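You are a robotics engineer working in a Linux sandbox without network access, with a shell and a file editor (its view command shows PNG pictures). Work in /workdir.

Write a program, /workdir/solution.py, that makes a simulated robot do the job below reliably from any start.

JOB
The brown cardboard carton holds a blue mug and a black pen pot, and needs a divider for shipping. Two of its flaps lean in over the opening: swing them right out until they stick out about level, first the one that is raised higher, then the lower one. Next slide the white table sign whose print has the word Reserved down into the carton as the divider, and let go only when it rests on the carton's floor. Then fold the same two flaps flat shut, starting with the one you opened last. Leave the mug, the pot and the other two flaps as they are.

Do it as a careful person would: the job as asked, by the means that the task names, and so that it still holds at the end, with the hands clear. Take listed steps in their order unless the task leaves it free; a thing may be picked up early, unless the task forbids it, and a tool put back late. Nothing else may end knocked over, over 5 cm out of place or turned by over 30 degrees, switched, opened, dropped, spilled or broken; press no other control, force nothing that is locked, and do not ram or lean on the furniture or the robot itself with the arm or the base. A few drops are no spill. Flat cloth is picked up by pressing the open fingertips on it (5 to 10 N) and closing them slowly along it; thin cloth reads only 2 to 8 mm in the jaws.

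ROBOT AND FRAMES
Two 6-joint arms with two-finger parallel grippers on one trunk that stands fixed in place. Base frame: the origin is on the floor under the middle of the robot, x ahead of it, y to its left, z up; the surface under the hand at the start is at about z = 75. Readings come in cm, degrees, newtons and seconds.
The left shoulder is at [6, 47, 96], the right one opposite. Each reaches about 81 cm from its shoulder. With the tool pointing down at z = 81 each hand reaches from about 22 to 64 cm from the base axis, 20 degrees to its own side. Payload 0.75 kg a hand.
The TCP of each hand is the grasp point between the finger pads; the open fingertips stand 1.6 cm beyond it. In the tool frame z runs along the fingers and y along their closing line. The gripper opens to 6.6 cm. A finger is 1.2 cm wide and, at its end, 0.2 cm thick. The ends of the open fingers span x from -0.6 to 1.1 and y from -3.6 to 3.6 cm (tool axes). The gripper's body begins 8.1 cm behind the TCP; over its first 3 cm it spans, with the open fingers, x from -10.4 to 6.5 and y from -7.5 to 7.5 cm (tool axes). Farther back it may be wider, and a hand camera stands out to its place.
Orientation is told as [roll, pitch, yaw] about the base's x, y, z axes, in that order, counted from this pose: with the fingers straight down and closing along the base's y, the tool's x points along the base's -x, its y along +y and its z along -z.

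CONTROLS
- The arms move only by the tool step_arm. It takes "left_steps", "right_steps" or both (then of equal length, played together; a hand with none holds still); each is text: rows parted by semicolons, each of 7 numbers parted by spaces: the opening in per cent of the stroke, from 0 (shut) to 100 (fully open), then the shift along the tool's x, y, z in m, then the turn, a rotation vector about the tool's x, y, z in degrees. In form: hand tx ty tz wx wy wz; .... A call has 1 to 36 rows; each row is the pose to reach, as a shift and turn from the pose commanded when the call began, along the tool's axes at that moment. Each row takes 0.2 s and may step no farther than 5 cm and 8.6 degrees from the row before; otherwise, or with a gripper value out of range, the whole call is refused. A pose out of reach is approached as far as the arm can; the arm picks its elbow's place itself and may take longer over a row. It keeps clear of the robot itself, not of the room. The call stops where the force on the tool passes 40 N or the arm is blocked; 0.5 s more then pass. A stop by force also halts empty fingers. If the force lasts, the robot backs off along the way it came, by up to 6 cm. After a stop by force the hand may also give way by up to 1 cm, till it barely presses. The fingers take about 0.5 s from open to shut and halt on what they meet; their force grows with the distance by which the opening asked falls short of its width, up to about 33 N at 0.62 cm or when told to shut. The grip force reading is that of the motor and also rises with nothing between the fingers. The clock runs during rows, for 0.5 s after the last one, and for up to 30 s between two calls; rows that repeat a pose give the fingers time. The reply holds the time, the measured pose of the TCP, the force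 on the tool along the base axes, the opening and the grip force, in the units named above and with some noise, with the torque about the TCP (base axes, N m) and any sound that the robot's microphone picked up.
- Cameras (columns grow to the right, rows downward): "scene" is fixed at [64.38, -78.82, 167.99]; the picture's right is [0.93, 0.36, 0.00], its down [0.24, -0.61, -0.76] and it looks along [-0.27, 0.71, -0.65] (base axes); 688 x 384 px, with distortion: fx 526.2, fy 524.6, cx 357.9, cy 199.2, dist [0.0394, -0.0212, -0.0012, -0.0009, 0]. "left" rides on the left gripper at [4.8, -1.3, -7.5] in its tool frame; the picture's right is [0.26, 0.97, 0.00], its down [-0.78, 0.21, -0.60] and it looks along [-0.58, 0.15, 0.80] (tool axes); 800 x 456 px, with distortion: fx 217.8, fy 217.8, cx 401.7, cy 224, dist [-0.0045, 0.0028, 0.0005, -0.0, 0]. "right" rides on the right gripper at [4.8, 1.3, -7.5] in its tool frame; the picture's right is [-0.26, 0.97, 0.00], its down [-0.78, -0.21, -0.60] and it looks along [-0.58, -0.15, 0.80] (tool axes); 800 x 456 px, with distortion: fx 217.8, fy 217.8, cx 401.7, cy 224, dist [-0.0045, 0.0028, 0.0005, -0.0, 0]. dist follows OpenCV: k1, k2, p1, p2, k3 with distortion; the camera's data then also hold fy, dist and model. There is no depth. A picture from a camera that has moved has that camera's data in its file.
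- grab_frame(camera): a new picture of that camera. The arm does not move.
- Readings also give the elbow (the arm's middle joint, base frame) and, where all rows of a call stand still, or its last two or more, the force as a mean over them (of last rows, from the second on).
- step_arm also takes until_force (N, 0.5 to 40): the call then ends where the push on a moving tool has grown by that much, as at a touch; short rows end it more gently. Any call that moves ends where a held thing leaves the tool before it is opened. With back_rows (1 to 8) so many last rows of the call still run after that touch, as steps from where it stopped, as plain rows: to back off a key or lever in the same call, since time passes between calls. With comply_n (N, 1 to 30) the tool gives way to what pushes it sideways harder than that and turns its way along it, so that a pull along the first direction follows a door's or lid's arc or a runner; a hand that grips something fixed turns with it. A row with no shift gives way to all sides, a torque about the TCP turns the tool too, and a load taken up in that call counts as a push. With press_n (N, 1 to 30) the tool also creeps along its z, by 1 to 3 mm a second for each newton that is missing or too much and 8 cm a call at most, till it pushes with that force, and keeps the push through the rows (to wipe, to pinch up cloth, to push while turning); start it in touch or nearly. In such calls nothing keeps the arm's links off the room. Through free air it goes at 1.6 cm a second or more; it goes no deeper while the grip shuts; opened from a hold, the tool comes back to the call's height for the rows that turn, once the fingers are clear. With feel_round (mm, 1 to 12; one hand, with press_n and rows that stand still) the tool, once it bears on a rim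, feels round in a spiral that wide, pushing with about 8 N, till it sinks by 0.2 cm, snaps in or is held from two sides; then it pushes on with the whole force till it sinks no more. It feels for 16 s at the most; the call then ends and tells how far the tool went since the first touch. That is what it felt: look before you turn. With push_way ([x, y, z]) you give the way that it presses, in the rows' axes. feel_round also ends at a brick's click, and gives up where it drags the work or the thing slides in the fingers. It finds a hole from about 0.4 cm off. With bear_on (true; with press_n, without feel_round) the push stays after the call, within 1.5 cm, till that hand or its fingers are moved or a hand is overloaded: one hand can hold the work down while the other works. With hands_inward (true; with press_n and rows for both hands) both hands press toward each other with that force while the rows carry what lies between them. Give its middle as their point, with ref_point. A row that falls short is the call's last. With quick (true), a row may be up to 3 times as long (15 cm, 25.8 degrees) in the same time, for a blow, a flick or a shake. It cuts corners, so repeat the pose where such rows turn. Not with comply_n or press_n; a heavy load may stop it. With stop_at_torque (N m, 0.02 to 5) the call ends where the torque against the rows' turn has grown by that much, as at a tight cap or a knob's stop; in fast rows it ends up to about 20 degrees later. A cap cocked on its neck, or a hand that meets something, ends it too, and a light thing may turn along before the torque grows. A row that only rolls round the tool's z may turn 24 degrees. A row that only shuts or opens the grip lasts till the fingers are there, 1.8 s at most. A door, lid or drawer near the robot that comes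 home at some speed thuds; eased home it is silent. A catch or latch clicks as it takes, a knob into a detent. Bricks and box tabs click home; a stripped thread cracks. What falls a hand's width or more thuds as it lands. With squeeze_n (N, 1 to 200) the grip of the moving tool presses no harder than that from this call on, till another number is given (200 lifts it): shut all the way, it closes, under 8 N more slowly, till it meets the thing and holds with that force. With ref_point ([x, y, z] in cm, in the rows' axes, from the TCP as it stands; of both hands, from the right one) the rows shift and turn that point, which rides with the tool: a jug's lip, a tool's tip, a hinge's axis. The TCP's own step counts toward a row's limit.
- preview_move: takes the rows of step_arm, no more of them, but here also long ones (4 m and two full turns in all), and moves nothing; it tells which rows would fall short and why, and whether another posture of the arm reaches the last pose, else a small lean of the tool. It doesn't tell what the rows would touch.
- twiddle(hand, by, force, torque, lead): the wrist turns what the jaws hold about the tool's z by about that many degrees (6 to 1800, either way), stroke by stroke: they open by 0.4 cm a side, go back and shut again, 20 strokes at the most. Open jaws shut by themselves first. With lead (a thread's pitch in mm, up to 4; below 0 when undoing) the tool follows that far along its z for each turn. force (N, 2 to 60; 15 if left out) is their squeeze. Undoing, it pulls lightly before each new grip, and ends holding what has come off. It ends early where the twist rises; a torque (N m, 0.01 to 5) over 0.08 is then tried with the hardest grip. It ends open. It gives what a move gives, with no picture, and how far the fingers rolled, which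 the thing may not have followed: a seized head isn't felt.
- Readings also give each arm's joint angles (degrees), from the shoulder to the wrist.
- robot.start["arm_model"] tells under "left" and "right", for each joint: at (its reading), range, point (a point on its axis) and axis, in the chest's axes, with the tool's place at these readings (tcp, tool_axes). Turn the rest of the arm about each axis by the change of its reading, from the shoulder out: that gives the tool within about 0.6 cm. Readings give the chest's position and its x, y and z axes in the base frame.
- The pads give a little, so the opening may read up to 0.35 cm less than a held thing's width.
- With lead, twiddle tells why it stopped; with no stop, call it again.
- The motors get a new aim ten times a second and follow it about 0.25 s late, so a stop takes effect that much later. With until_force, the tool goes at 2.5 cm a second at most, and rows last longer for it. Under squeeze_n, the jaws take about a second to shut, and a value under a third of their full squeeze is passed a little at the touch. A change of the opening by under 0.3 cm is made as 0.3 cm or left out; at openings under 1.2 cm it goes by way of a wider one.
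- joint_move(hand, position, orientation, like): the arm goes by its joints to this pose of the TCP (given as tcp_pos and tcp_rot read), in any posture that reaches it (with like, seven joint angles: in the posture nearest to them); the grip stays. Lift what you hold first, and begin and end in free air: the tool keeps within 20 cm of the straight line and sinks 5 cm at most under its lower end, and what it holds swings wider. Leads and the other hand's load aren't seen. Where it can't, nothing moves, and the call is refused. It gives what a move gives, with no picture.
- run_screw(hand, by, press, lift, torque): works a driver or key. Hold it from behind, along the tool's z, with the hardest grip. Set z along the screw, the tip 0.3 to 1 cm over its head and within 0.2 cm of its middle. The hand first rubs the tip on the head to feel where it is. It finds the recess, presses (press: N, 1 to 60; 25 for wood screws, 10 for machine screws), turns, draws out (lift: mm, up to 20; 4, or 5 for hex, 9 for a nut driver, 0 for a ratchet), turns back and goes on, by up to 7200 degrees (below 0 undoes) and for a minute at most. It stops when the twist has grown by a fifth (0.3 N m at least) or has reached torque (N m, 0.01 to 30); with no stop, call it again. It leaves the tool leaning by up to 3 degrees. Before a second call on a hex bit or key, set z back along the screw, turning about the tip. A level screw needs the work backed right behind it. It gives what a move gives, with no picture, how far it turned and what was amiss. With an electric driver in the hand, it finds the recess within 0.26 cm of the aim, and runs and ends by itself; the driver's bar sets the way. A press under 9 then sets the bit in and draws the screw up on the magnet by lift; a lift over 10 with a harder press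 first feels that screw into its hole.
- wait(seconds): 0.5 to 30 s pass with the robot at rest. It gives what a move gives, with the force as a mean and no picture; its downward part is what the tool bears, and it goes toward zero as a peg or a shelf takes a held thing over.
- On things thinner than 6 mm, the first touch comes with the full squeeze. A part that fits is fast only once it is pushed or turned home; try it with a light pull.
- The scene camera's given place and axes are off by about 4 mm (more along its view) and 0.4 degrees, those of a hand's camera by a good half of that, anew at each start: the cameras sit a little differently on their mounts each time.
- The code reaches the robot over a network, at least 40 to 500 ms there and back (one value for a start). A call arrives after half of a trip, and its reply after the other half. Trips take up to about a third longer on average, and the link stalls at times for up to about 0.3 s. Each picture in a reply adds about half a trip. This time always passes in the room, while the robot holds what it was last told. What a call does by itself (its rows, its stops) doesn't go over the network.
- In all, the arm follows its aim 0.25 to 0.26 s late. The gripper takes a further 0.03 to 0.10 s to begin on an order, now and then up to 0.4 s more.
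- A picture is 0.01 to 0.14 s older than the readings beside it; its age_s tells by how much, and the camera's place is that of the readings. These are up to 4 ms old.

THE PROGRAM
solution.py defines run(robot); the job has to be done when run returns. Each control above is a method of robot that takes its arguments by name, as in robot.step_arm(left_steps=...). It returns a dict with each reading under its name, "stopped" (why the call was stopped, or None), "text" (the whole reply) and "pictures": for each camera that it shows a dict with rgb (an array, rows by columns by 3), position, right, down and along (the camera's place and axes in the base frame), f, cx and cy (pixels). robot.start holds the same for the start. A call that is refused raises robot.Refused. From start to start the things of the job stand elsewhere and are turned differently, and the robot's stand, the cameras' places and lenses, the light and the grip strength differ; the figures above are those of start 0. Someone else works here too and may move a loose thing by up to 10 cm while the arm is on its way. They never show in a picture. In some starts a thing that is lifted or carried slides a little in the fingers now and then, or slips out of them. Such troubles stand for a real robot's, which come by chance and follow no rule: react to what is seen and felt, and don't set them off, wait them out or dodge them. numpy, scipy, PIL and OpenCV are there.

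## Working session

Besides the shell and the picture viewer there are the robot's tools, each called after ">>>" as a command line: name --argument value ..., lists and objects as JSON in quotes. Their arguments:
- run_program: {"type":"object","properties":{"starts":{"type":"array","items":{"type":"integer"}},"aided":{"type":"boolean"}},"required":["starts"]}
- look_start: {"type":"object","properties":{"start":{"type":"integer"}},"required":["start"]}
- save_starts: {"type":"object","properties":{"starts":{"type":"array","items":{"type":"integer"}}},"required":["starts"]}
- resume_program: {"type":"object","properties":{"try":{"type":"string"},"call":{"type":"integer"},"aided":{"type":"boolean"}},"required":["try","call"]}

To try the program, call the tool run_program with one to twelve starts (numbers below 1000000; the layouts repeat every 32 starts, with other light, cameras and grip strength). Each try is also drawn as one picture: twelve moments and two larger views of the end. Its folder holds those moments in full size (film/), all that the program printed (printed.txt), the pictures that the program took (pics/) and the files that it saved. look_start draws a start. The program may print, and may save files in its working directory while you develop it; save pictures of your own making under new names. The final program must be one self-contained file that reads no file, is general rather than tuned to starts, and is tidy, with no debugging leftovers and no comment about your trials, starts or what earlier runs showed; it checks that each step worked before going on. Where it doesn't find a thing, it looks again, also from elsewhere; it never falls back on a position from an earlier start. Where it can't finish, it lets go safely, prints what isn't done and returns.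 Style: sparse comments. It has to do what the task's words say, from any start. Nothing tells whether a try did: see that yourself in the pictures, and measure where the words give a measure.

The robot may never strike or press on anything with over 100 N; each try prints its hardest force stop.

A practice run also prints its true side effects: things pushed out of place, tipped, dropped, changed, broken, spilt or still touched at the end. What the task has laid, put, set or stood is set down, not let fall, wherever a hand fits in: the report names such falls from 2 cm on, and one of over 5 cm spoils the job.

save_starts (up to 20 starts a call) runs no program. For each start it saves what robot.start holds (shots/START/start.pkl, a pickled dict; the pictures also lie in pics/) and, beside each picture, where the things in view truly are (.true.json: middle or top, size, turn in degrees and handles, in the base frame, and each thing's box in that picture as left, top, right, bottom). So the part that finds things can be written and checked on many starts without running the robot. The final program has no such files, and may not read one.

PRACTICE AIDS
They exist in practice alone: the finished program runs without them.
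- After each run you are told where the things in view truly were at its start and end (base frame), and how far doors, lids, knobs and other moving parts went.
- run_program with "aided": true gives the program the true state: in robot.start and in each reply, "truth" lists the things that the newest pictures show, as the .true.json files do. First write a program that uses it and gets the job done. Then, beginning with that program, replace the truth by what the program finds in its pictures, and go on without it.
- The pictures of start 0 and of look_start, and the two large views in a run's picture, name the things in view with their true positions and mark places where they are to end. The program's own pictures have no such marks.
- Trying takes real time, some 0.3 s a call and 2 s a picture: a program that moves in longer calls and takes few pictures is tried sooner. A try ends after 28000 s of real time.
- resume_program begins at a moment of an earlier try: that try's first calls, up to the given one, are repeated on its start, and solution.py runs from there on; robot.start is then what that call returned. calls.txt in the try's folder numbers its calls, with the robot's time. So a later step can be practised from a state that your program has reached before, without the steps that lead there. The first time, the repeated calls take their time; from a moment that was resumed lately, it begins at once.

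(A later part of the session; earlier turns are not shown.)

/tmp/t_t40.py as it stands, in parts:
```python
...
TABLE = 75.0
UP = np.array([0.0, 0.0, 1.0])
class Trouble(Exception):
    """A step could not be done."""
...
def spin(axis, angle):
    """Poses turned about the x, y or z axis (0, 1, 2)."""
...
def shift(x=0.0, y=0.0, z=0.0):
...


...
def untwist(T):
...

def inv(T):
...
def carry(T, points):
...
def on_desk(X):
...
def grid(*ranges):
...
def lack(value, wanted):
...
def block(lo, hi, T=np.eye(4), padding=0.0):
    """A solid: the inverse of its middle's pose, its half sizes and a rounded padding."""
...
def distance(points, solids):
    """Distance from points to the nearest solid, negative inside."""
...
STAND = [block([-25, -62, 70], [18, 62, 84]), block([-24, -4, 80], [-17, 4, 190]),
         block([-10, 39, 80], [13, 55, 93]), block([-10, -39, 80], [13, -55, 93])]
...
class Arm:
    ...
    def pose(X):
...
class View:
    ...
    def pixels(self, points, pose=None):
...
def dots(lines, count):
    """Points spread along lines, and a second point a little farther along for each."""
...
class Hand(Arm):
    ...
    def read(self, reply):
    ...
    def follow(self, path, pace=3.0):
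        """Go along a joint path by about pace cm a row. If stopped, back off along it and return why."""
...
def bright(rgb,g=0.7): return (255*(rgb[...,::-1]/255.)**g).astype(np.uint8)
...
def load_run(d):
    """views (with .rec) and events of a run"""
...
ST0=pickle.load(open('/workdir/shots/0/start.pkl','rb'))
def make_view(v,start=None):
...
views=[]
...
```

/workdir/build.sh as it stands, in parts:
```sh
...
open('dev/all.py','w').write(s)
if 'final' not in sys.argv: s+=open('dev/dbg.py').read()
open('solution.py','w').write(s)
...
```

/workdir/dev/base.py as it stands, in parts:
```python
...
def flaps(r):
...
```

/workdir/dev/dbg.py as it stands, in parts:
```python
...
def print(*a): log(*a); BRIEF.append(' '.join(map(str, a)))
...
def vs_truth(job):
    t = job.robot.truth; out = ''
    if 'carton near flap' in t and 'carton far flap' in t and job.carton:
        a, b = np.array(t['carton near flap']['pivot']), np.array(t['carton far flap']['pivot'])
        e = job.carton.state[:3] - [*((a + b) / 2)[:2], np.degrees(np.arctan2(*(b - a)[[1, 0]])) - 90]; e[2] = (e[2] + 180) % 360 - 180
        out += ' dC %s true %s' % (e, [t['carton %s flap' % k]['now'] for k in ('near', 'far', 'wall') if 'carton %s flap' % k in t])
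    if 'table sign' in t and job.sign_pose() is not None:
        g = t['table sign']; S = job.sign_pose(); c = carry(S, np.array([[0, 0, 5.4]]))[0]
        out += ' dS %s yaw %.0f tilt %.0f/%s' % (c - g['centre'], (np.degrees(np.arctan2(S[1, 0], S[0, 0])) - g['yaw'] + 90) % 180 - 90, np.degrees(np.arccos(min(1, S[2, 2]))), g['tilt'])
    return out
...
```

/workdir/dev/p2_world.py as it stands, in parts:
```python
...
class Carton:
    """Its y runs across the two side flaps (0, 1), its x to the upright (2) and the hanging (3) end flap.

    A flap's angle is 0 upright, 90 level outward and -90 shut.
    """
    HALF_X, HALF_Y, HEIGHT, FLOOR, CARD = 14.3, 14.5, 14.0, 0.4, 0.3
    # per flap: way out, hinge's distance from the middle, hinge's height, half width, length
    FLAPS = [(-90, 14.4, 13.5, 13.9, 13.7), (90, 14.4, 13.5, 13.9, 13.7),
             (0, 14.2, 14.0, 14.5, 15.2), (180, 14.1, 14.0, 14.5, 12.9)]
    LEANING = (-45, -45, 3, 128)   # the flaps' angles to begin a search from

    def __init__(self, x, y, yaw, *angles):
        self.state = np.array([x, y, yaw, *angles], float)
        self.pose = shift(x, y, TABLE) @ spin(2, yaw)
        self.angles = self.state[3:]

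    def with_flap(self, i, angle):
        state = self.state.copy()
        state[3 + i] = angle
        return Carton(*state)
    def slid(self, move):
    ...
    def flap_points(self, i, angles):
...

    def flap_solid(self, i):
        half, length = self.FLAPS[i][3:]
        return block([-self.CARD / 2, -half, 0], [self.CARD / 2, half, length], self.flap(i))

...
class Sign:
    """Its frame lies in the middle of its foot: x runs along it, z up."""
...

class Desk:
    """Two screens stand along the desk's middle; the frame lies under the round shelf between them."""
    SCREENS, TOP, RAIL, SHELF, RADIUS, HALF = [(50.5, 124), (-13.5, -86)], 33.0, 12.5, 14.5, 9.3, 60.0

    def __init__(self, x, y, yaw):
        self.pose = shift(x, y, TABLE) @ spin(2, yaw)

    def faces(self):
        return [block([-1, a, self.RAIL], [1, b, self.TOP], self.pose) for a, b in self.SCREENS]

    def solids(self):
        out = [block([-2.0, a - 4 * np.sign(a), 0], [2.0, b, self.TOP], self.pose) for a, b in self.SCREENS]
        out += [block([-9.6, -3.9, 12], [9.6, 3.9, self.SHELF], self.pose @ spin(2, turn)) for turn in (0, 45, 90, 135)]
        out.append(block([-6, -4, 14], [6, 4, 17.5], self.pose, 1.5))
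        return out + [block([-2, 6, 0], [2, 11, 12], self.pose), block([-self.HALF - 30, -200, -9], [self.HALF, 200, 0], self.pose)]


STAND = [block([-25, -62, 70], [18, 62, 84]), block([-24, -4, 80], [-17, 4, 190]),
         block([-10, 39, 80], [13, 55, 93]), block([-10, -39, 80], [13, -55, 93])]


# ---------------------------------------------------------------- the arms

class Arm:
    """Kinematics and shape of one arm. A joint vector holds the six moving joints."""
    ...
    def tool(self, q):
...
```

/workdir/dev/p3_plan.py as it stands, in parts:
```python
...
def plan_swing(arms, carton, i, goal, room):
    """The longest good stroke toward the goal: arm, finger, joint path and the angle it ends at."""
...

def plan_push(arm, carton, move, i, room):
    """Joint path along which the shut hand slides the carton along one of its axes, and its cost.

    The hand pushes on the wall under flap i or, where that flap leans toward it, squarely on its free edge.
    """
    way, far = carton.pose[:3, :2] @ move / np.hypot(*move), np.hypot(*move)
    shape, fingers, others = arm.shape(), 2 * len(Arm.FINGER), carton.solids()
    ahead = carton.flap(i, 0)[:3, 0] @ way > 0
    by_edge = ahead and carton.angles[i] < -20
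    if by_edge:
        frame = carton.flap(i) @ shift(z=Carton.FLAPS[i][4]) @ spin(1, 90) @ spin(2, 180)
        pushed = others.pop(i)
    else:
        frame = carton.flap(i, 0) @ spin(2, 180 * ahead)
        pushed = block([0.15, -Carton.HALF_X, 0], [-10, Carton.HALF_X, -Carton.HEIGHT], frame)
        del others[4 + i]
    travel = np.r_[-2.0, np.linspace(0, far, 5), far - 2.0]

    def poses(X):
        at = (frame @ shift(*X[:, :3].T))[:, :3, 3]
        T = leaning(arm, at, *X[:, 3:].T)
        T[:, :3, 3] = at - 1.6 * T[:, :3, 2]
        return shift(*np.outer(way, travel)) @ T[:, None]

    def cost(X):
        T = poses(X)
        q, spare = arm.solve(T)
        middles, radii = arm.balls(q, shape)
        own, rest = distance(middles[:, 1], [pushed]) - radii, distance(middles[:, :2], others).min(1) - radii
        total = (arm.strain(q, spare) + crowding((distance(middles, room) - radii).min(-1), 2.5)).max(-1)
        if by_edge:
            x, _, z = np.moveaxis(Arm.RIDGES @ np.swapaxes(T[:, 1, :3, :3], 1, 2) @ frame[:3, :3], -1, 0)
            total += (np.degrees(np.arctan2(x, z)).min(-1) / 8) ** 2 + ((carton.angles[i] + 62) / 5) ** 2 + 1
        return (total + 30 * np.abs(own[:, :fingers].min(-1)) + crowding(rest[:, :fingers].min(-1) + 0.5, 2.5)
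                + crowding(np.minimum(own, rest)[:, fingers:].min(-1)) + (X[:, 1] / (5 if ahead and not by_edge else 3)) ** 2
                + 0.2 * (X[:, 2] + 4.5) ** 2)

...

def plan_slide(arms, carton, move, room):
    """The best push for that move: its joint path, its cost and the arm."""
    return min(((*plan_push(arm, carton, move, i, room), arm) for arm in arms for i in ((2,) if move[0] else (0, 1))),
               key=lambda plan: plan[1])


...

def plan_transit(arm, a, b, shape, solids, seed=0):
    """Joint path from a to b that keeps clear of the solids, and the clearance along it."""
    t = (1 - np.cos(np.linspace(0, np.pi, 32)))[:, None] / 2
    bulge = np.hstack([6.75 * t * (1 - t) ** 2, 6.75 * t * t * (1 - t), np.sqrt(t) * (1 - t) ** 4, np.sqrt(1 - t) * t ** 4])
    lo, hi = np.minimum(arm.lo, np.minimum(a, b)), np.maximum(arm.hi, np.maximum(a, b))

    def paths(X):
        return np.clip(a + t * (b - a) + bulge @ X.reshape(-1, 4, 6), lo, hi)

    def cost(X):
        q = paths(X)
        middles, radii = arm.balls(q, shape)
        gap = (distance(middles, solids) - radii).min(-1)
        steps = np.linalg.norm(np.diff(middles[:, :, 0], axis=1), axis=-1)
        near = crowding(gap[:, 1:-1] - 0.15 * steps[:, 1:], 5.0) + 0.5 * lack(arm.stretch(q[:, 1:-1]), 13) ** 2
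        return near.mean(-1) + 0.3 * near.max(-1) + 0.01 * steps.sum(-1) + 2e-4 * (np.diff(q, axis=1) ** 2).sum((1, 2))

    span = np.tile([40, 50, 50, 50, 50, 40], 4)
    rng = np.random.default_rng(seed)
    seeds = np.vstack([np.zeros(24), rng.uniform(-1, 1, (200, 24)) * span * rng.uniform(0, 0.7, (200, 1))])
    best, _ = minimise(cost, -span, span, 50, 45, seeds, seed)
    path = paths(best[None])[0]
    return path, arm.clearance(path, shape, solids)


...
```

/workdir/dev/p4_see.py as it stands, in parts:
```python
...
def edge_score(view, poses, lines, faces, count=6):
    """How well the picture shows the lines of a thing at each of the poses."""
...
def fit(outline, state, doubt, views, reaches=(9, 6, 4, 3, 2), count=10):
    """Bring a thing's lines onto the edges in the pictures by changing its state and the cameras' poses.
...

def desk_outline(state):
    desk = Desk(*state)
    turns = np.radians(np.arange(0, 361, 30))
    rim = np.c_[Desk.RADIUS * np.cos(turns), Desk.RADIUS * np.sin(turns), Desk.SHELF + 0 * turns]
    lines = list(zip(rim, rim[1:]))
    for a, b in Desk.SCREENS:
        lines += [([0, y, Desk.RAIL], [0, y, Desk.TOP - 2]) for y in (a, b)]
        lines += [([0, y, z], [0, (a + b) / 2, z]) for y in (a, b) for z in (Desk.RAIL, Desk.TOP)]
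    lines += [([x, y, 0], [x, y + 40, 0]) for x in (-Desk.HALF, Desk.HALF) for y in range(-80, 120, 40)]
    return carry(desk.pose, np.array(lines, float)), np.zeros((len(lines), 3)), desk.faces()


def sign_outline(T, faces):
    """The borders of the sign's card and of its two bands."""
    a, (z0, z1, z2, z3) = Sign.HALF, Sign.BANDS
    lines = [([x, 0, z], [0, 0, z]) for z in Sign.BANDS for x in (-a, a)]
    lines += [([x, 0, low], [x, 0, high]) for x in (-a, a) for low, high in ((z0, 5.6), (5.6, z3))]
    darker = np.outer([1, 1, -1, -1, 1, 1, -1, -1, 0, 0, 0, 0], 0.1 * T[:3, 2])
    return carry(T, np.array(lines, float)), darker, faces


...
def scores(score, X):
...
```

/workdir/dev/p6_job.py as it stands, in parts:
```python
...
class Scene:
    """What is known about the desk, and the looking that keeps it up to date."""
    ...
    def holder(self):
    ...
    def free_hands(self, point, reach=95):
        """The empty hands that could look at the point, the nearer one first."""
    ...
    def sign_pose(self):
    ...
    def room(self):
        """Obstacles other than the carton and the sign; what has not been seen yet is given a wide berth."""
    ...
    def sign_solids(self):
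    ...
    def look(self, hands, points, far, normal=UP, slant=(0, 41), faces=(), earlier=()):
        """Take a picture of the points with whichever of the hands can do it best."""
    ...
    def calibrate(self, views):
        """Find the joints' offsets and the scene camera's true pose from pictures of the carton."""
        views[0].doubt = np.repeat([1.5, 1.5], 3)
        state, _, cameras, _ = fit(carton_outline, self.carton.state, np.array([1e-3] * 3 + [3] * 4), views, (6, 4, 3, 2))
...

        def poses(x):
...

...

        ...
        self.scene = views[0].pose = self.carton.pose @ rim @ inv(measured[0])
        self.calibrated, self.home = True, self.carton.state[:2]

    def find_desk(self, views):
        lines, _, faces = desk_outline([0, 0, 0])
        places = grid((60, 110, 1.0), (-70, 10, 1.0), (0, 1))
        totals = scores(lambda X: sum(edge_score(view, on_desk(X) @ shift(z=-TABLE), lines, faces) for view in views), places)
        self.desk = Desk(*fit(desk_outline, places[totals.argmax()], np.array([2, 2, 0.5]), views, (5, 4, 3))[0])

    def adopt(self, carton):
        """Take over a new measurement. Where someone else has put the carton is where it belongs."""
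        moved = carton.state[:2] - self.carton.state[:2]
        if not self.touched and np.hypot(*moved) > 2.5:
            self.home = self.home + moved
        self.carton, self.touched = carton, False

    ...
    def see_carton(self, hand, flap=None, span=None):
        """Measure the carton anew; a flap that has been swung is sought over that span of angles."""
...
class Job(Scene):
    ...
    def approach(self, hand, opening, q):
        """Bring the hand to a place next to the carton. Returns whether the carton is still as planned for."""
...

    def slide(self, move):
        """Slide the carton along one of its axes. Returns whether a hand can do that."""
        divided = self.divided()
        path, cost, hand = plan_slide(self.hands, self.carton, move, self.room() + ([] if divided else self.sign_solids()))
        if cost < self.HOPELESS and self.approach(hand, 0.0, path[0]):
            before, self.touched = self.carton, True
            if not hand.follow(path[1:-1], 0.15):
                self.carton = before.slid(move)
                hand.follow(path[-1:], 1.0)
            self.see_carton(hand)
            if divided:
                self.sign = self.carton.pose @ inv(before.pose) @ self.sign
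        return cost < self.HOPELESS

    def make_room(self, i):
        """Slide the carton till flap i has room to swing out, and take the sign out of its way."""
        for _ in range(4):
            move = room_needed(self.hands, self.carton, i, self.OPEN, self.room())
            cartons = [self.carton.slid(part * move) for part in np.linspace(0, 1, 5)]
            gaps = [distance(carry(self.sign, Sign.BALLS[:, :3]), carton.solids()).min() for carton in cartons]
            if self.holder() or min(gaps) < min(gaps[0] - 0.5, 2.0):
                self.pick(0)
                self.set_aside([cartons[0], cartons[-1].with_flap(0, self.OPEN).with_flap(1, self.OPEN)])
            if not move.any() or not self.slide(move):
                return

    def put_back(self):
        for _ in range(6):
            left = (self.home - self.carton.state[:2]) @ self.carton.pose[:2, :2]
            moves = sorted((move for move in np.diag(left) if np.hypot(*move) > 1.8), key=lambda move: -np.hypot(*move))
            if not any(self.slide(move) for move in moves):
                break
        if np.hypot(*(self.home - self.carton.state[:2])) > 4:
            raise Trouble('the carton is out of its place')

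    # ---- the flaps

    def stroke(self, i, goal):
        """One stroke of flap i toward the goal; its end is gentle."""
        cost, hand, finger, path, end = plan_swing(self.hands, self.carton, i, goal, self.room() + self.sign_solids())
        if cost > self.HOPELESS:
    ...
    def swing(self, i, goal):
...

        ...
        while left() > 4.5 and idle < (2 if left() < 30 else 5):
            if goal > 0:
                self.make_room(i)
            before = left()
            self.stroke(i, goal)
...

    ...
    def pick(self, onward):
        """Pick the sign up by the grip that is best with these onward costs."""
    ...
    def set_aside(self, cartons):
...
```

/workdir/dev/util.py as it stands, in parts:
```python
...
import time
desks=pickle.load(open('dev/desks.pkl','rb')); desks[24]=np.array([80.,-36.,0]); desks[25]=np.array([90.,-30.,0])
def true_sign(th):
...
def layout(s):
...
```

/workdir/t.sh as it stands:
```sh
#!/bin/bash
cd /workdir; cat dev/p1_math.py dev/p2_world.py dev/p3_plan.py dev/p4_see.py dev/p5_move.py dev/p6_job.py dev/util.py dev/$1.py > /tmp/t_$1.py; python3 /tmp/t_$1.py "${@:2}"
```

View /tmp/m.png

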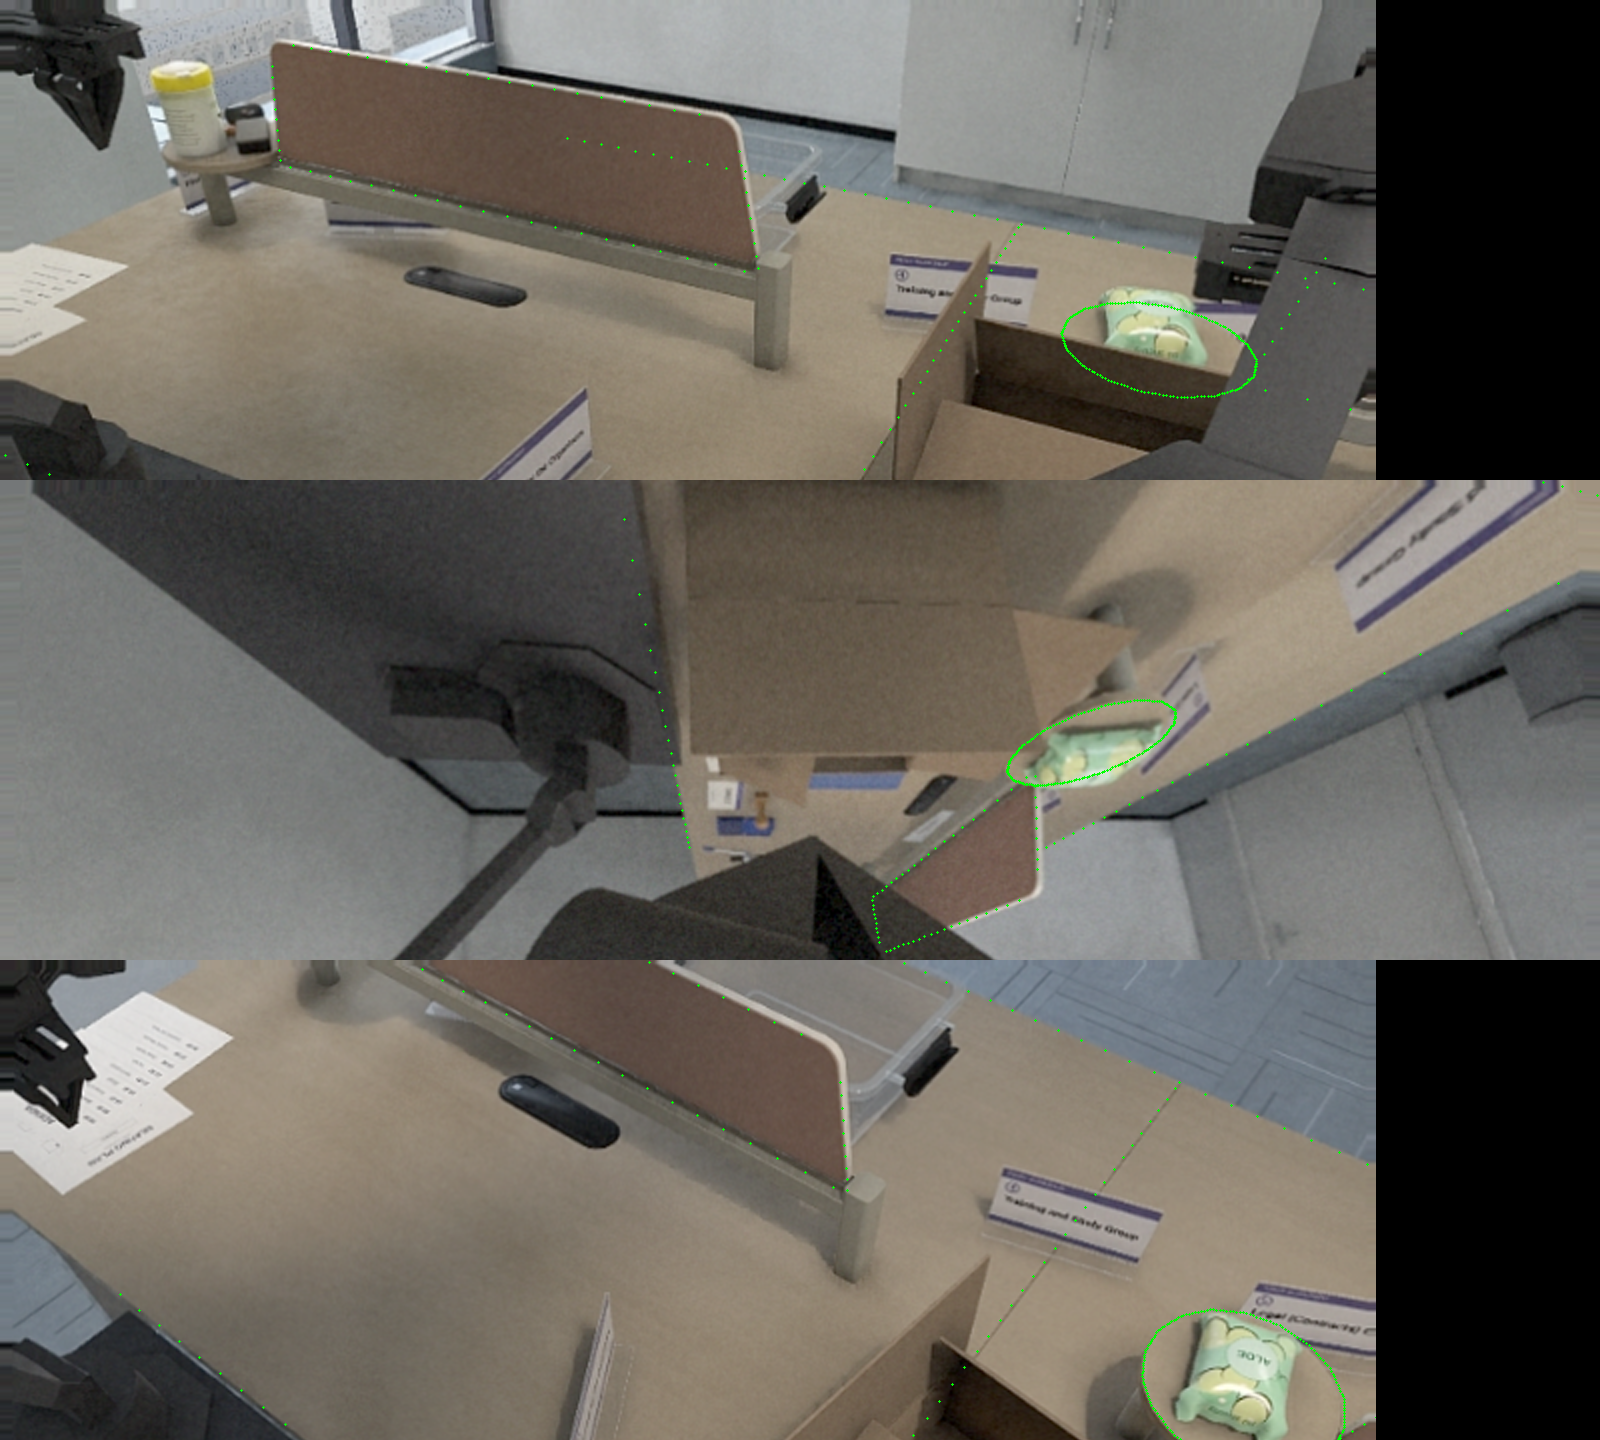

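```bash
cd /workdir && python3 - <<'E'
s=open('dev/p2_world.py').read()
a=s.index("class Desk:"); b=s.index("STAND = ")
s=s[:a]+'''class Desk:
    """Two screens stand along the desk's middle; the frame lies under the round shelf between them."""
    SCREENS, TAPER, RAIL, TOP = [(48.3, 132), (-93, -9.6)], 3.3, 13.1, 32.9
    SHELF, RADIUS, HALF, SEAM = 15.4, 10.2, 60.0, 26.9

    def __init__(self, x, y, yaw):
        self.pose = shift(x, y, TABLE) @ spin(2, yaw)

    def faces(self):
        return [block([-0.3, a, self.RAIL], [0.3, b, self.TOP], self.pose) for a, b in self.SCREENS]

    def solids(self):
        """Screens, shelf with the pack on it, posts and, last, the top."""
        out = [block([-2.0, a, 0], [2.0, b, self.TOP + 1], self.pose) for a, b in self.SCREENS]
        out += [block([-9.8, -2.6, 13.8], [9.8, 2.6, 16.0], self.pose @ spin(2, turn)) for turn in range(0, 180, 30)]
        out.append(block([-6.5, -3, 16], [6, 4.5, 19.3], self.pose, 1.5))
        out += [block([-2, a, 0], [2, b, 14], self.pose) for a, b in ((-10, 10), (43, 49))]
        return out + [block([-self.HALF - 30, -200, -9], [self.HALF, 200, 0], self.pose)]


'''+s[b:]
open('dev/p2_world.py','w').write(s)
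s=open('dev/p4_see.py').read()
a=s.index("def desk_outline"); b=s.index("def sign_outline")
s=s[:a]+'''def desk_outline(state, faces):
    """The shelf's rim, the screens' borders, the long edges of the top and the seam across it."""
    desk = Desk(*state)
    rim = (spin(2, np.arange(0, 361, 20)) @ shift(Desk.RADIUS, 0, Desk.SHELF))[:, :3, 3]
    lines, darker = [], []
    for a, b in Desk.SCREENS:
        for end, way in ((a, 1), (b, -1)):
            lines.append([[0, end, Desk.RAIL], [0, end + way * Desk.TAPER, Desk.TOP - 3]])
            lines += [[[0, end + 7 * way, z], [0, (a + b) / 2, z]] for z in (Desk.RAIL, Desk.TOP)]
            darker += [[0, way, 0], UP, -UP]
    lines += list(zip(rim, rim[1:])) + [([x, Desk.SEAM, 0], [x + 30, Desk.SEAM, 0]) for x in range(-60, 60, 30)]
    lines += [([x, y, 0], [x, y + 40, 0]) for x in (-Desk.HALF, Desk.HALF) for y in range(-80, 120, 40)]
    darker += [[0, 0, 0]] * (len(lines) - len(darker))
    return carry(desk.pose, np.array(lines, float)), 0.1 * np.array(darker), desk.faces() + faces


'''+s[b:]
open('dev/p4_see.py','w').write(s)
s=open('dev/p6_job.py').read()
a=s.index("    def find_desk"); b=s.index("    def adopt")
s=s[:a]+'''    def find_desk(self, views):
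        lines, _, faces = desk_outline([0, 0, 0], [])
        places = grid((60, 110, 1.0), (-70, 10, 1.0), (0, 1))
        totals = scores(lambda X: sum(edge_score(view, on_desk(X) @ shift(z=-TABLE), lines, faces) for view in views), places)
        state = fit(lambda state: desk_outline(state, self.carton.faces()), places[totals.argmax()], np.array([2, 2, 0.3]), views, (6, 4, 3, 2))[0]
        self.desk = Desk(*state)

'''+s[b:]
open('dev/p6_job.py','w').write(s)
E
cat > dev/t41.py <<'E'
def calib_views(d):
    V,E=load_run(d); e=[e for e in E if e['name']=='calibrate'][0]; out=[]
    for v in V:
        if 5<v['n']<e['n'] and (v['cam']!='scene' or not out):
            view=make_view(v)
            if v['cam']=='scene': view.pose=e['scene']
            else:
                k=int(v['cam']=='right'); a=Arm(ST0,v['cam']); view.pose=a.tool(v['q'][k]+e['offsets'][k])@inv(a.tool(v['q'][k]))@v['pose']
            view.doubt=np.repeat([0.35,0.7],3); out.append(view)
    return out,e
for d in sorted(glob.glob('runs/01[0145]_start*')):
    d=d[5:]
    try: views,e=calib_views(d)
    except Exception as x: print(d,repr(x)[:60]); continue
    S=Scene.__new__(Scene); S.carton=Carton(*e['carton']); S.find_desk(views); p=S.desk.pose[:2,3]
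    print(d,p,(p-[74.7,-41.3]+2.5)%5-2.5,'%.2f'%np.degrees(S.desk.pose[1,0]),flush=True)
E
OMP_NUM_THREADS=1 ./t.sh t41; sed -n 120,134p runs/015_start24/calls.txt | cut -c1-200
```

```text
010_start0 KeyError('scene')
010_start2 KeyError('scene')
010_start3 KeyError('scene')
010_start4 [ 76.4 -42.4] [ 1.7 -1.1] -0.25
010_start5 KeyError('scene')
010_start6 KeyError('scene')
011_start10 [ 75.7 -45.9] [1.  0.4] -0.08
011_start13 [ 75.2 -31.1] [0.5 0.2] -0.01
011_start3 [ 84.6 -41.4] [-0.1 -0.1] -0.03
011_start8 [ 70.  -46.4] [ 0.3 -0.1] 0.05
014_start10 [ 75.7 -46.1] [1.  0.2] 0.04
014_start11 [ 80.2 -46.6] [ 0.5 -0.3] 0.12
014_start17 IndexError('list index out of range')
014_start24 [ 74.8 -41.7] [ 0.1 -0.4] 0.16
014_start25 [ 84.9 -11.4] [ 0.2 -0.1] 0.08
014_start9 [ 79.4 -36.3] [-0.3 -0. ] -0.14
015_start11 [ 80.2 -46.8] [ 0.5 -0.5] 0.04
015_start12 [ 79.7 -36.8] [ 0.  -0.5] -0.25
015_start14 [ 80.2 -26.2] [0.5 0.1] -0.11
015_start17 [ 79.9 -46. ] [0.2 0.3] 0.23
015_start24 [ 75.3 -42.1] [ 0.6 -0.8] 0.02
015_start9 [ 79.6 -36.2] [-0.1  0.1] -0.01
120 339.3 s step_arm
121 339.4 s grab_frame
122 339.6 s grab_frame
123 347.9 s step_arm
124 354.1 s step_arm
125 360.3 s step_arm
126 366.5 s step_arm
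127 371.5 s step_arm
128 372.7 s step_arm
129 379.7 s step_arm
130 380.5 s step_arm
131 381.7 s step_arm
132 381.8 s grab_frame
133 382.0 s grab_frame
134 389.5 s grab_frame
```

```bash
cd /workdir && cat > dev/t42.py <<'E'
for d in ['015_start24','015_start17','015_start11','014_start11','014_start10','011_start13','011_start8','014_start25','014_start24']:
    V,E=load_run(d)
    for k,e in enumerate(E):
        if e['name']=='slide' and E[k-1]['name']=='see_carton':
            j=k-2; before=E[j]['carton']; n0=E[j]['n']
            vs=[v for v in V if n0<v['n']<e['n'] and v['cam']!='scene']
            v=vs[0]; a=Arm(ST0,v['cam']); T=inv(Carton(*before).pose)@a.tool(v['q'][v['cam']=='right'])
            mv=untwist(inv(Carton(*before).pose)@Carton(*e['carton']).pose)[[0,1,5]]
            print(d,v['n'],v['cam'],'tip',(T@shift(z=1.6))[:3,3],'z',10*T[:3,2],'flaps',before[3:5],'moved',mv)
E
OMP_NUM_THREADS=1 ./t.sh t42; ls runs/015_start24/; head -c 600 runs/015_start24/calls.txt
```

```text
015_start24 38 right tip [ 0.  -1.9 17.4] z [-1.2 -2.1 -9.7] flaps [-35.8 -58.7] moved [ 0.2 12.   5. ]
015_start24 122 right tip [11.9 -5.4 10.6] z [ 7.9  1.3 -6. ] flaps [ 80. -62.] moved [14.1 -1.7 25.3]
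015_start24 254 right tip [16.7 -0.   9.8] z [-8.7 -2.2 -4.5] flaps [-89.7 -89.4] moved [-17.6   1.2   5.3]
015_start24 270 right tip [ 0.1 16.8  8.9] z [ 3.3 -7.9 -5.2] flaps [-90.2 -90.1] moved [  3.3  -4.7 -17.1]
015_start24 282 right tip [16.7  0.1  9.5] z [-9.1 -2.4 -3.3] flaps [-90.1 -89.2] moved [-4.1 -0.2  1.5]
015_start17 38 right tip [-0.1 -1.9 17.7] z [-0.3 -1.8 -9.8] flaps [-35.3 -58. ] moved [0.2 9.3 4.9]
015_start11 40 right tip [-0.2 -2.1 17.2] z [ 0.6 -2.  -9.8] flaps [-35.9 -60. ] moved [ 0.2 11.4  3.2]
015_start11 168 right tip [-0.  17.1  9. ] z [-0.3 -6.6 -7.5] flaps [-89.9 -89.9] moved [ -0.1 -11.2  -3.7]
014_start11 38 right tip [-0.  -2.  17.3] z [ 1.1 -1.9 -9.8] flaps [-35.9 -59.5] moved [ 0.2 11.4  6.7]
014_start11 185 right tip [-0.1 17.   9. ] z [-1.2 -6.2 -7.7] flaps [-89.9 -89.9] moved [ -0.3 -11.   -3.2]
014_start10 38 left tip [  2.1 -17.3  10.1] z [-6.4  6.2 -4.5] flaps [-36.  -59.8] moved [-0.4  8.9  9.5]
014_start10 200 right tip [-0.1 16.5  9. ] z [ 1.9 -8.9 -4.1] flaps [-89.4 -89.5] moved [-0.1 -8.7 -4.5]
011_start13 41 right tip [-0.  -2.  17.5] z [-0.1 -2.1 -9.8] flaps [-35.9 -59.7] moved [ 0.3 10.6  3.1]
011_start13 181 right tip [-0.  17.1  9.2] z [ 0.1 -5.8 -8.2] flaps [-89.7 -89.7] moved [-0.2 -9.9 -1.7]
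011_start8 84 right tip [ -0.  -11.6   8.6] z [ 1.  -4.7 -8.8] flaps [ 98.3 -60.7] moved [ 0.7 -9.9 -3.4]
011_start8 192 right tip [  0.  -16.8   9. ] z [-0.7  7.4 -6.7] flaps [-89.7 -89.8] moved [0.  9.5 3.7]
014_start24 36 right tip [ 0.  -2.  17.6] z [ 0.5 -2.  -9.8] flaps [-36.2 -58.7] moved [0.1 7.7 2.3]
calls.txt
film
film.png
log.pkl
log.txt
pics
printed.txt
solution.py
1 0.8 s joint_move
2 4.8 s step_arm
3 5.5 s joint_move
4 9.9 s step_arm
5 10.0 s grab_frame
6 14.7 s grab_frame
7 16.8 s step_arm
8 18.4 s step_arm
9 18.5 s grab_frame
10 26.7 s step_arm
11 27.9 s step_arm
12 28.0 s grab_frame
13 35.5 s step_arm
14 36.7 s step_arm
15 36.8 s grab_frame
16 44.2 s step_arm
17 44.3 s grab_frame
18 50.2 s step_arm
19 52.2 s step_arm
20 52.3 s grab_frame
21 61.1 s step_arm
22 62.3 s step_arm
23 62.4 s grab_frame
24 69.3 s step_arm
25 70.5 s step_arm
26 70.5 s grab_frame
27 80.8 s step_arm
28 83.6 s step_arm
29 83.7 s grab_frame
30 94.7 s step_arm
31 95.9 s step_arm
```

```bash
cd /workdir && cat > dev/t43.py <<'E'
# views that show the right arm's base, zoomed, with the model
ims=[]
for d in ['015_start17','015_start24','014_start24','015_start11','015_start14','015_start12']:
    V,E=load_run(d); k=0
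    for v in V:
        if v['n']<34: continue
        for side in (-47,47):
            p=carry(inv(v['pose']),np.array([[6,side,89.]]))[0]
            if 10<p[2] and np.linalg.norm(p)<62 and abs(p[0]/p[2])<1.3 and -0.85<p[1]/p[2]<-0.25 and v['cam']!='scene' and k<3:
                view=make_view(v); z=4; big=cv2.resize(bright(view.rgb,0.45),None,fx=z,fy=z,interpolation=cv2.INTER_CUBIC)
                L=[]
                for T,h,_ in STAND:
                    c=carry(inv(T),grid((-1,2,2),(-1,2,2),(-1,2,2))*h).astype(float)
                    L+=[[a,b] for a in c for b in c if (np.abs(a-b)>1e-3).sum()==1]
                P,_=dots(np.array(L),30); q,dd=view.pixels(P)
                for a in q[dd>2]: cv2.circle(big,tuple(int(round((x+0.5)*z)) for x in a),1,(0,0,255),-1)
                c=((view.pixels(np.array([[6,side,89.]]))[0][0]+0.5)*z).astype(int)
                big=cv2.copyMakeBorder(big,300,300,400,400,0); im=big[c[1]+70:c[1]+530,c[0]+130:c[0]+670].copy()
                cv2.putText(im,'%s %d %s'%(d,v['n'],v['pose'][:3,3].round()),(5,20),0,0.6,(0,255,255),2); ims.append(im); k+=1
print(len(ims)); ims=ims[:9]
while len(ims)%3: ims.append(0*ims[0])
cv2.imwrite('/tmp/m.png',np.vstack([np.hstack(ims[k:k+3]) for k in range(0,len(ims),3)]))
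E
OMP_NUM_THREADS=1 ./t.sh t43
```

```text
5
```

View /tmp/m.png

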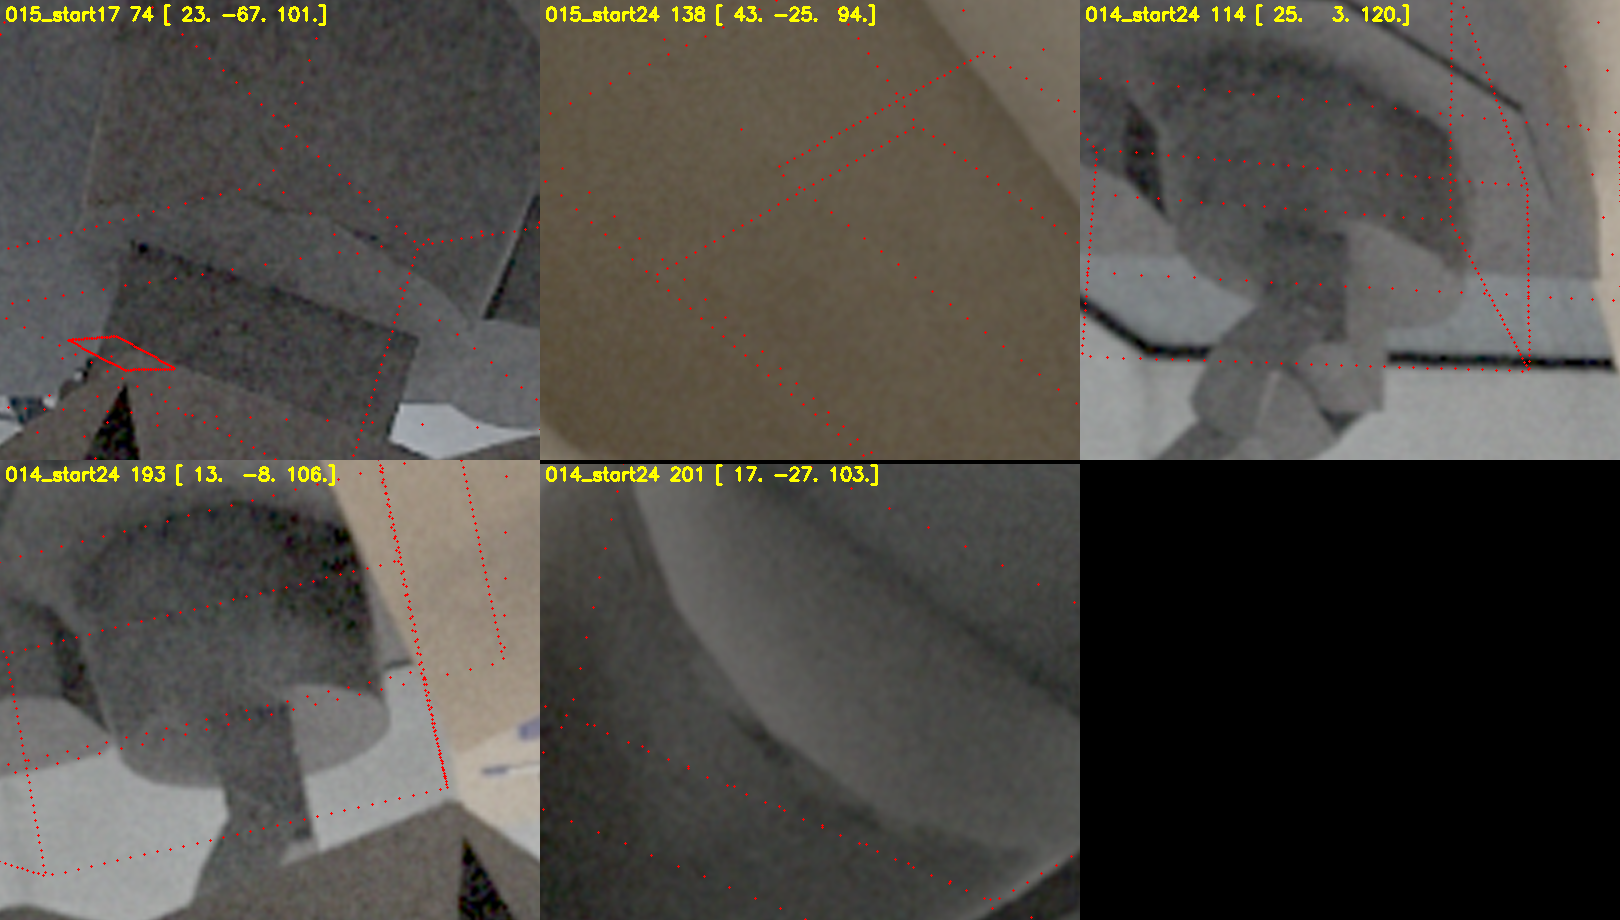

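```bash
cd /workdir && python3 - <<'E'
s=open('dev/p2_world.py').read()
a=s.index("STAND = "); b=s.index("# ---------------------------------------------------------------- the arms")
s=s[:a]+'''STAND = [block([-25, -62, 70], [18, 62, 84]), block([-24, -4, 80], [-17, 4, 190])]
STAND += [block([-3, y, 80], [6, y, 86], padding=10.2) for y in (47, -47)]


'''+s[b:]
s=s.replace('''    def flap_solid(self, i):''','''    def outside(self):
        """Points spread over the walls and the flaps."""
        wall = grid((1, 2), (-1, 1.1, 0.25), (0.5, 1.1, 0.5)) * [self.HALF_Y, self.HALF_X, self.HEIGHT]
        return np.vstack([*carry(self.pose @ spin(2, [0, 90, 180, 270]), wall), *(self.flap_points(i, None) for i in range(4))])

    def flap_solid(self, i):''')
s=s.replace('''    LEANING = (-45, -45, 3, 128)   # the flaps' angles to begin a search from
''','''    LEANING = (-45, -45, 3, 128)   # the flaps' angles to begin a search from
    BALANCE, GYRATION = np.array([-1.0, -0.4]), 13.0   # middle and radius of its friction on the desk
''')
open('dev/p2_world.py','w').write(s)

s=open('dev/p3_plan.py').read()
s=s.replace('''def plan_push(arm, carton, move, i, room):
    """Joint path along which the shut hand slides the carton along one of its axes, and its cost.

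    The hand pushes on the wall under flap i or, where that flap leans toward it, squarely on its free edge.
    """''','''def plan_push(arm, carton, move, turn, i, room):
    """Joint path along which the shut hand slides the carton along one of its axes, and its cost.

    The hand pushes on the wall under flap i or, where that flap leans toward it, squarely on its free edge.
    It pushes as far off the middle as turns the carton by the given angle.
    """''')
s=s.replace('''    travel = np.r_[-2.0, np.linspace(0, far, 5), far - 2.0]
''','''    travel = np.r_[-2.0, np.linspace(0, far, 5), far - 2.0]
    middle = (inv(frame) @ carton.pose @ shift(*Carton.BALANCE))[:3, 3]
    gain = np.degrees(np.expm1(-middle[0] * far / Carton.GYRATION ** 2) / -middle[0])
    aim = middle[1] + np.clip(turn / gain, -2.5, 2.5)
''')
s=s.replace("+ (X[:, 1] / (5 if ahead and not by_edge else 3)) ** 2\n                + 0.2 * (X[:, 2] + 4.5) ** 2)","+ ((X[:, 1] - aim) * (gain + 1) / 4) ** 2\n                + 0.2 * (X[:, 2] + 4.5) ** 2)")
a=s.index("def plan_slide"); b=s.index("def plan_transit")
s=s[:a]+'''def plan_slide(arms, carton, move, turn, room):
    """The best push for that move: its joint path, its cost and the arm."""
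    return min(((*plan_push(arm, carton, move, turn, i, room), arm) for arm in arms for i in ((2,) if move[0] else (0, 1))),
               key=lambda plan: plan[1])


def slides(carton, room):
    """Moves along the carton's axes, the same in the base frame, and a cost for nearing the furniture."""
    moves = np.vstack([grid((0, 1), (-20, 20.1, 0.5)), grid((-20, 20.1, 0.5), (0, 1))])
    shifts, points = moves @ carton.pose[:3, :2].T, carton.outside()
    gaps = np.min([distance(points + part * shifts[:, None], room) for part in (0.25, 0.5, 0.75, 1)], (0, 2))
    return moves, shifts, 10 * lack(gaps, min(distance(points, room).min(), 2.0))


def room_needed(arms, carton, i, goal, room, spare):
    """The least move, in the carton's axes, after which flap i swings freely and can be lifted from the goal."""
    moves, shifts, cost = slides(carton, room)
    fars = np.hypot(*moves.T)
    cost += 2.0 * (fars > 0) + 0.1 * fars
    for k in (0, 1):
        swept = carton.flap_points(k, np.linspace(0, max(goal + 5, carton.angles[k]), 12)).reshape(-1, 3)
        short = lack(distance(swept + shifts[:, None], room).min(1), np.where(fars > 0, 2.0, 0.8) + spare)
        cost += 10 * short if k == i else 0.7 * np.minimum(short, 2) * (fars > 0)
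    found = []
    while len(found) < 6 and (not found or min(found)[0] > cost.min()):
        move = moves[cost.argmin()]
        after = carton.slid(move)
        lifted = [k for k in (0, 1) if k == i or carton.angles[k] > 0]
        lifting = max(plan_swing(arms, after.with_flap(k, goal + 3), k, goal - 30, room)[0] for k in lifted)
        pushing = plan_slide(arms, carton, move, 0, room)[1] if move.any() else 0
        found.append((cost.min() + lack(6, lifting) + lack(6, pushing), *move))
        cost[np.hypot(*(moves - move).T) <= (4 if pushing < 25 else np.hypot(*move) - 0.1)] = np.inf
    return np.array(min(found)[1:])


'''+s[b:]
open('dev/p3_plan.py','w').write(s)

s=open('dev/p6_job.py').read()
s=s.replace("self.calibrated, self.home = True, self.carton.state[:2]","self.calibrated, self.home = True, self.carton.state[:3]")
s=s.replace('''        moved = carton.state[:2] - self.carton.state[:2]
        if not self.touched and np.hypot(*moved) > 2.5:
''','''        moved = carton.state[:3] - self.carton.state[:3]
        if not self.touched and np.hypot(*moved[:2]) > 2.5:
''')
a=s.index("    def find_desk"); b=s.index("    def adopt")
s=s[:a]+'''    def find_desk(self, views):
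        """Find the desk; its shelf is measured from close by if the flaps may come near it."""
        def fitted(state, views):
            return fit(lambda state: desk_outline(state, self.carton.faces()), state, np.array([2, 2, 0.3]), views, (6, 4, 3, 2))[0]

        lines, _, faces = desk_outline([0, 0, 0], [])
        places = grid((60, 110, 1.0), (-70, 10, 1.0), (0, 1))
        totals = scores(lambda X: sum(edge_score(view, on_desk(X) @ shift(z=-TABLE), lines, faces) for view in views), places)
        state = fitted(places[totals.argmax()], views)
        self.desk = Desk(*state)
        if np.hypot(*(state - self.carton.state[:3])[:2]) < 48:
            shelf = carry(self.desk.pose, grid((-9, 10, 9), (-9, 10, 9), (Desk.SHELF, Desk.SHELF + 1)))
            close = []
            for _ in range(2):
                close.append(self.look(self.free_hands(shelf[4]), shelf, 35, UP, (0, 50), self.faces(), close))
            self.desk = Desk(*fitted(state, views[:1] + close))

'''+s[b:]
a=s.index("    def slide"); b=s.index("    # ---- the flaps")
s=s[:a]+'''    def slide(self, move):
        """Slide the carton along one of its axes, a long way only in part. Returns whether a hand can do that."""
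        move = move if np.hypot(*move) < 14.2 else move * 0.6
        divided, turn = self.divided(), (self.home[2] - self.carton.state[2] + 180) % 360 - 180
        path, cost, hand = plan_slide(self.hands, self.carton, move, turn, self.room() + ([] if divided else self.sign_solids()))
        if cost < self.HOPELESS and self.approach(hand, 0.0, path[0]):
            before, self.touched = self.carton, True
            if not hand.follow(path[1:-1], 0.15):
                self.carton = before.slid(move)
                hand.follow(path[-1:], 1.0)
            self.see_carton(hand)
            if divided:
                self.sign = self.carton.pose @ inv(before.pose) @ self.sign
        return cost < self.HOPELESS

    def clear_sign(self, move):
        """Set the sign aside if it stands in the way of that move."""
        cartons = [self.carton.slid(part * move) for part in np.linspace(0, 1, 5)]
        gaps = [distance(carry(self.sign_pose(), Sign.BALLS[:, :3]), carton.solids()).min() for carton in cartons]
        if self.holder() or min(gaps) < min(gaps[0] - 0.5, 2.0):
            self.pick(0)
            self.set_aside([cartons[0], cartons[-1].with_flap(0, self.OPEN).with_flap(1, self.OPEN)])

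    def make_room(self, i, spare):
        """Slide the carton till flap i has room to swing."""
        for _ in range(5):
            move = room_needed(self.hands, self.carton, i, self.OPEN, self.room(), spare)
            if not self.divided():
                self.clear_sign(move)
            if not move.any() or not self.slide(move):
                return

    def put_back(self):
        for _ in range(8):
            moves, shifts, cost = slides(self.carton, self.room())
            left = np.hypot(*(self.home[:2] - self.carton.state[:2] - shifts[:, :2]).T)
            cost += left + 1.5 * moves.any(1) + 0.05 * np.hypot(*moves.T)
            best = sorted(np.argmin(cost + 1e3 * (moves[:, axis] != 0)) for axis in (0, 1))
            if not any(self.slide(moves[k]) for k in sorted(best, key=cost.__getitem__) if moves[k].any()):
                break
        if np.hypot(*(self.home - self.carton.state[:3])[:2]) > 4:
            raise Trouble('the carton is out of its place')

'''+s[b:]
s=s.replace('''            if goal > 0:
                self.make_room(i)
''','''            if max(goal, self.carton.angles[i]) > 45:
                self.make_room(i, min(idle, 2))
''')
s=s.replace("            best = sorted(np.argmin(cost + 1e3 * (moves[:, axis] != 0)) for axis in (0, 1))\n            if not any(self.slide(moves[k]) for k in sorted(best, key=cost.__getitem__) if moves[k].any()):","            best = sorted((np.argmin(cost + 1e3 * (moves[:, axis] != 0)) for axis in (0, 1)), key=lambda k: cost[k])\n            if not any(self.slide(moves[k]) for k in best if moves[k].any()):")
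open('dev/p6_job.py','w').write(s)
s=open('dev/dbg.py').read()
s=s.replace("('near', 'far', 'wall')","('near', 'far', 'wall', 'room')")
open('dev/dbg.py','w').write(s)
s=open('dev/util.py').read()
s=s.replace("desks[25]=np.array([90.,-30.,0])","desks[25]=np.array([84.7,-11.3,0]); desks[24]=np.array([74.7,-41.3,0])\nfor _k in range(32): desks[_k]=np.r_[np.round((desks[_k][:2]-[74.7,-41.3])/5)*5+[74.7,-41.3],0]")
open('dev/util.py','w').write(s)
E
cat > dev/t28.py <<'E'
for s in eval(sys.argv[1]):
    st,arms,C,D,S=layout(s); room=STAND+D.solids(); out=[]; t0=time.time(); home=C.state[:3]
    for i,goal in ((0,95),(1,95),(1,-90),(0,-90)):
        for _ in range(4):
            m=room_needed(arms,C,i,95,room,0)
            if not m.any(): break
            m=m if np.hypot(*m)<14.2 else m*0.6
            p,c,a=plan_slide(arms,C,m,0,room); T=inv(C.pose)@a.tool(p[1])@shift(z=1.6)
            out.append('slide %s %s %.1f tip %s'%(m,a.side,c,T[:3,3])); C=C.slid(m)
        gap=distance(C.flap_points(i,np.linspace(0,100,12)),room).min()
        C=C.with_flap(i,goal+3 if goal>0 else goal); out.append('f%d gap %.1f'%(i,gap))
    for _ in range(6):
        moves,shifts,cost=slides(C,room); left=np.hypot(*(home[:2]-C.state[:2]-shifts[:,:2]).T); cost+=left+1.5*moves.any(1)+0.05*np.hypot(*moves.T)
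        m=moves[cost.argmin()]
        if not m.any(): break
        m=m if np.hypot(*m)<14.2 else m*0.6
        p,c,a=plan_slide(arms,C,m,0,room); out.append('back %s %s %.1f'%(m,a.side,c)); C=C.slid(m)
    print(s,' | '.join(out),'left %.1f'%np.hypot(*(home-C.state[:3])[:2]),'%.0fs'%(time.time()-t0),flush=True)
E
(OMP_NUM_THREADS=1 timeout 560 ./t.sh t28 "[24,11,13,16,20,21]" > /tmp/a.txt 2>&1 &) ; sleep 2; OMP_NUM_THREADS=1 timeout 560 ./t.sh t28 "[17,8,10,22,28,29,30]"; cat /tmp/a.txt
```

```text
17 slide [ 0.  10.5] right 1.3 tip [-1.  -0.1 17.2] | f0 gap 2.2 | slide [6. 0.] right 2.0 tip [13.8 -0.9 11.7] | f1 gap 2.1 | f1 gap 2.1 | f0 gap 2.2 | back [  0. -10.] right 0.3 | back [-6.  0.] left 15.9 left 0.5 32s
8 f0 gap 3.1 | slide [  0. -11.] right 0.6 tip [ -1.  -13.8   8.5] | f1 gap 2.1 | f1 gap 2.1 | f0 gap 2.1 | back [ 0. 11.] left 0.0 left 0.0 18s
10 slide [ 0. 13.] right 1.4 tip [-1.  -0.1 17.3] | f0 gap 2.2 | f1 gap 4.6 | f1 gap 4.6 | f0 gap 2.2 | back [  0. -13.] right 0.0 left 0.0 21s
22 f0 gap 2.1 | f1 gap 3.7 | f1 gap 3.7 | f0 gap 2.1 left 0.0 9s
28 f0 gap 11.1 | f1 gap 11.1 | f1 gap 11.1 | f0 gap 11.1 left 0.0 8s
29 f0 gap 10.2 | f1 gap 7.4 | f1 gap 7.4 | f0 gap 10.2 left 0.0 8s
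30 f0 gap 2.1 | slide [-9.  0.] right 0.5 tip [14.4 -0.4  9.5] | f1 gap 2.0 | f1 gap 2.0 | f0 gap 2.1 | back [9. 0.] right 27.6 left 0.0 23s
```

```bash
cd /workdir && sleep 20; cat /tmp/a.txt; cat t.sh
```

```text
24 slide [ 0. 14.] right 1.2 tip [-1.  -0.2 17.1] | f0 gap 2.1 | slide [10.5  0. ] right 2.1 tip [13.7 -0.6 11.6] | slide [7. 0.] right 2.0 tip [13.8 -0.8 11.7] | slide [ 0.  -4.5] right 0.5 tip [ -1.  -13.8   8.5] | f1 gap 2.1 | slide [4.5 0. ] right 1.1 tip [13.7 -0.5 11.3] | f1 gap 2.1 | f0 gap 3.2 | back [-12.   0.] left 0.5 | back [-9.5  0. ] right 1.6 | back [ 0. -9.] right 8.8 left 0.7 132s
#!/bin/bash
cd /workdir; cat dev/p1_math.py dev/p2_world.py dev/p3_plan.py dev/p4_see.py dev/p5_move.py dev/p6_job.py dev/util.py dev/$1.py > /tmp/t_$1.py; python3 /tmp/t_$1.py "${@:2}"
```

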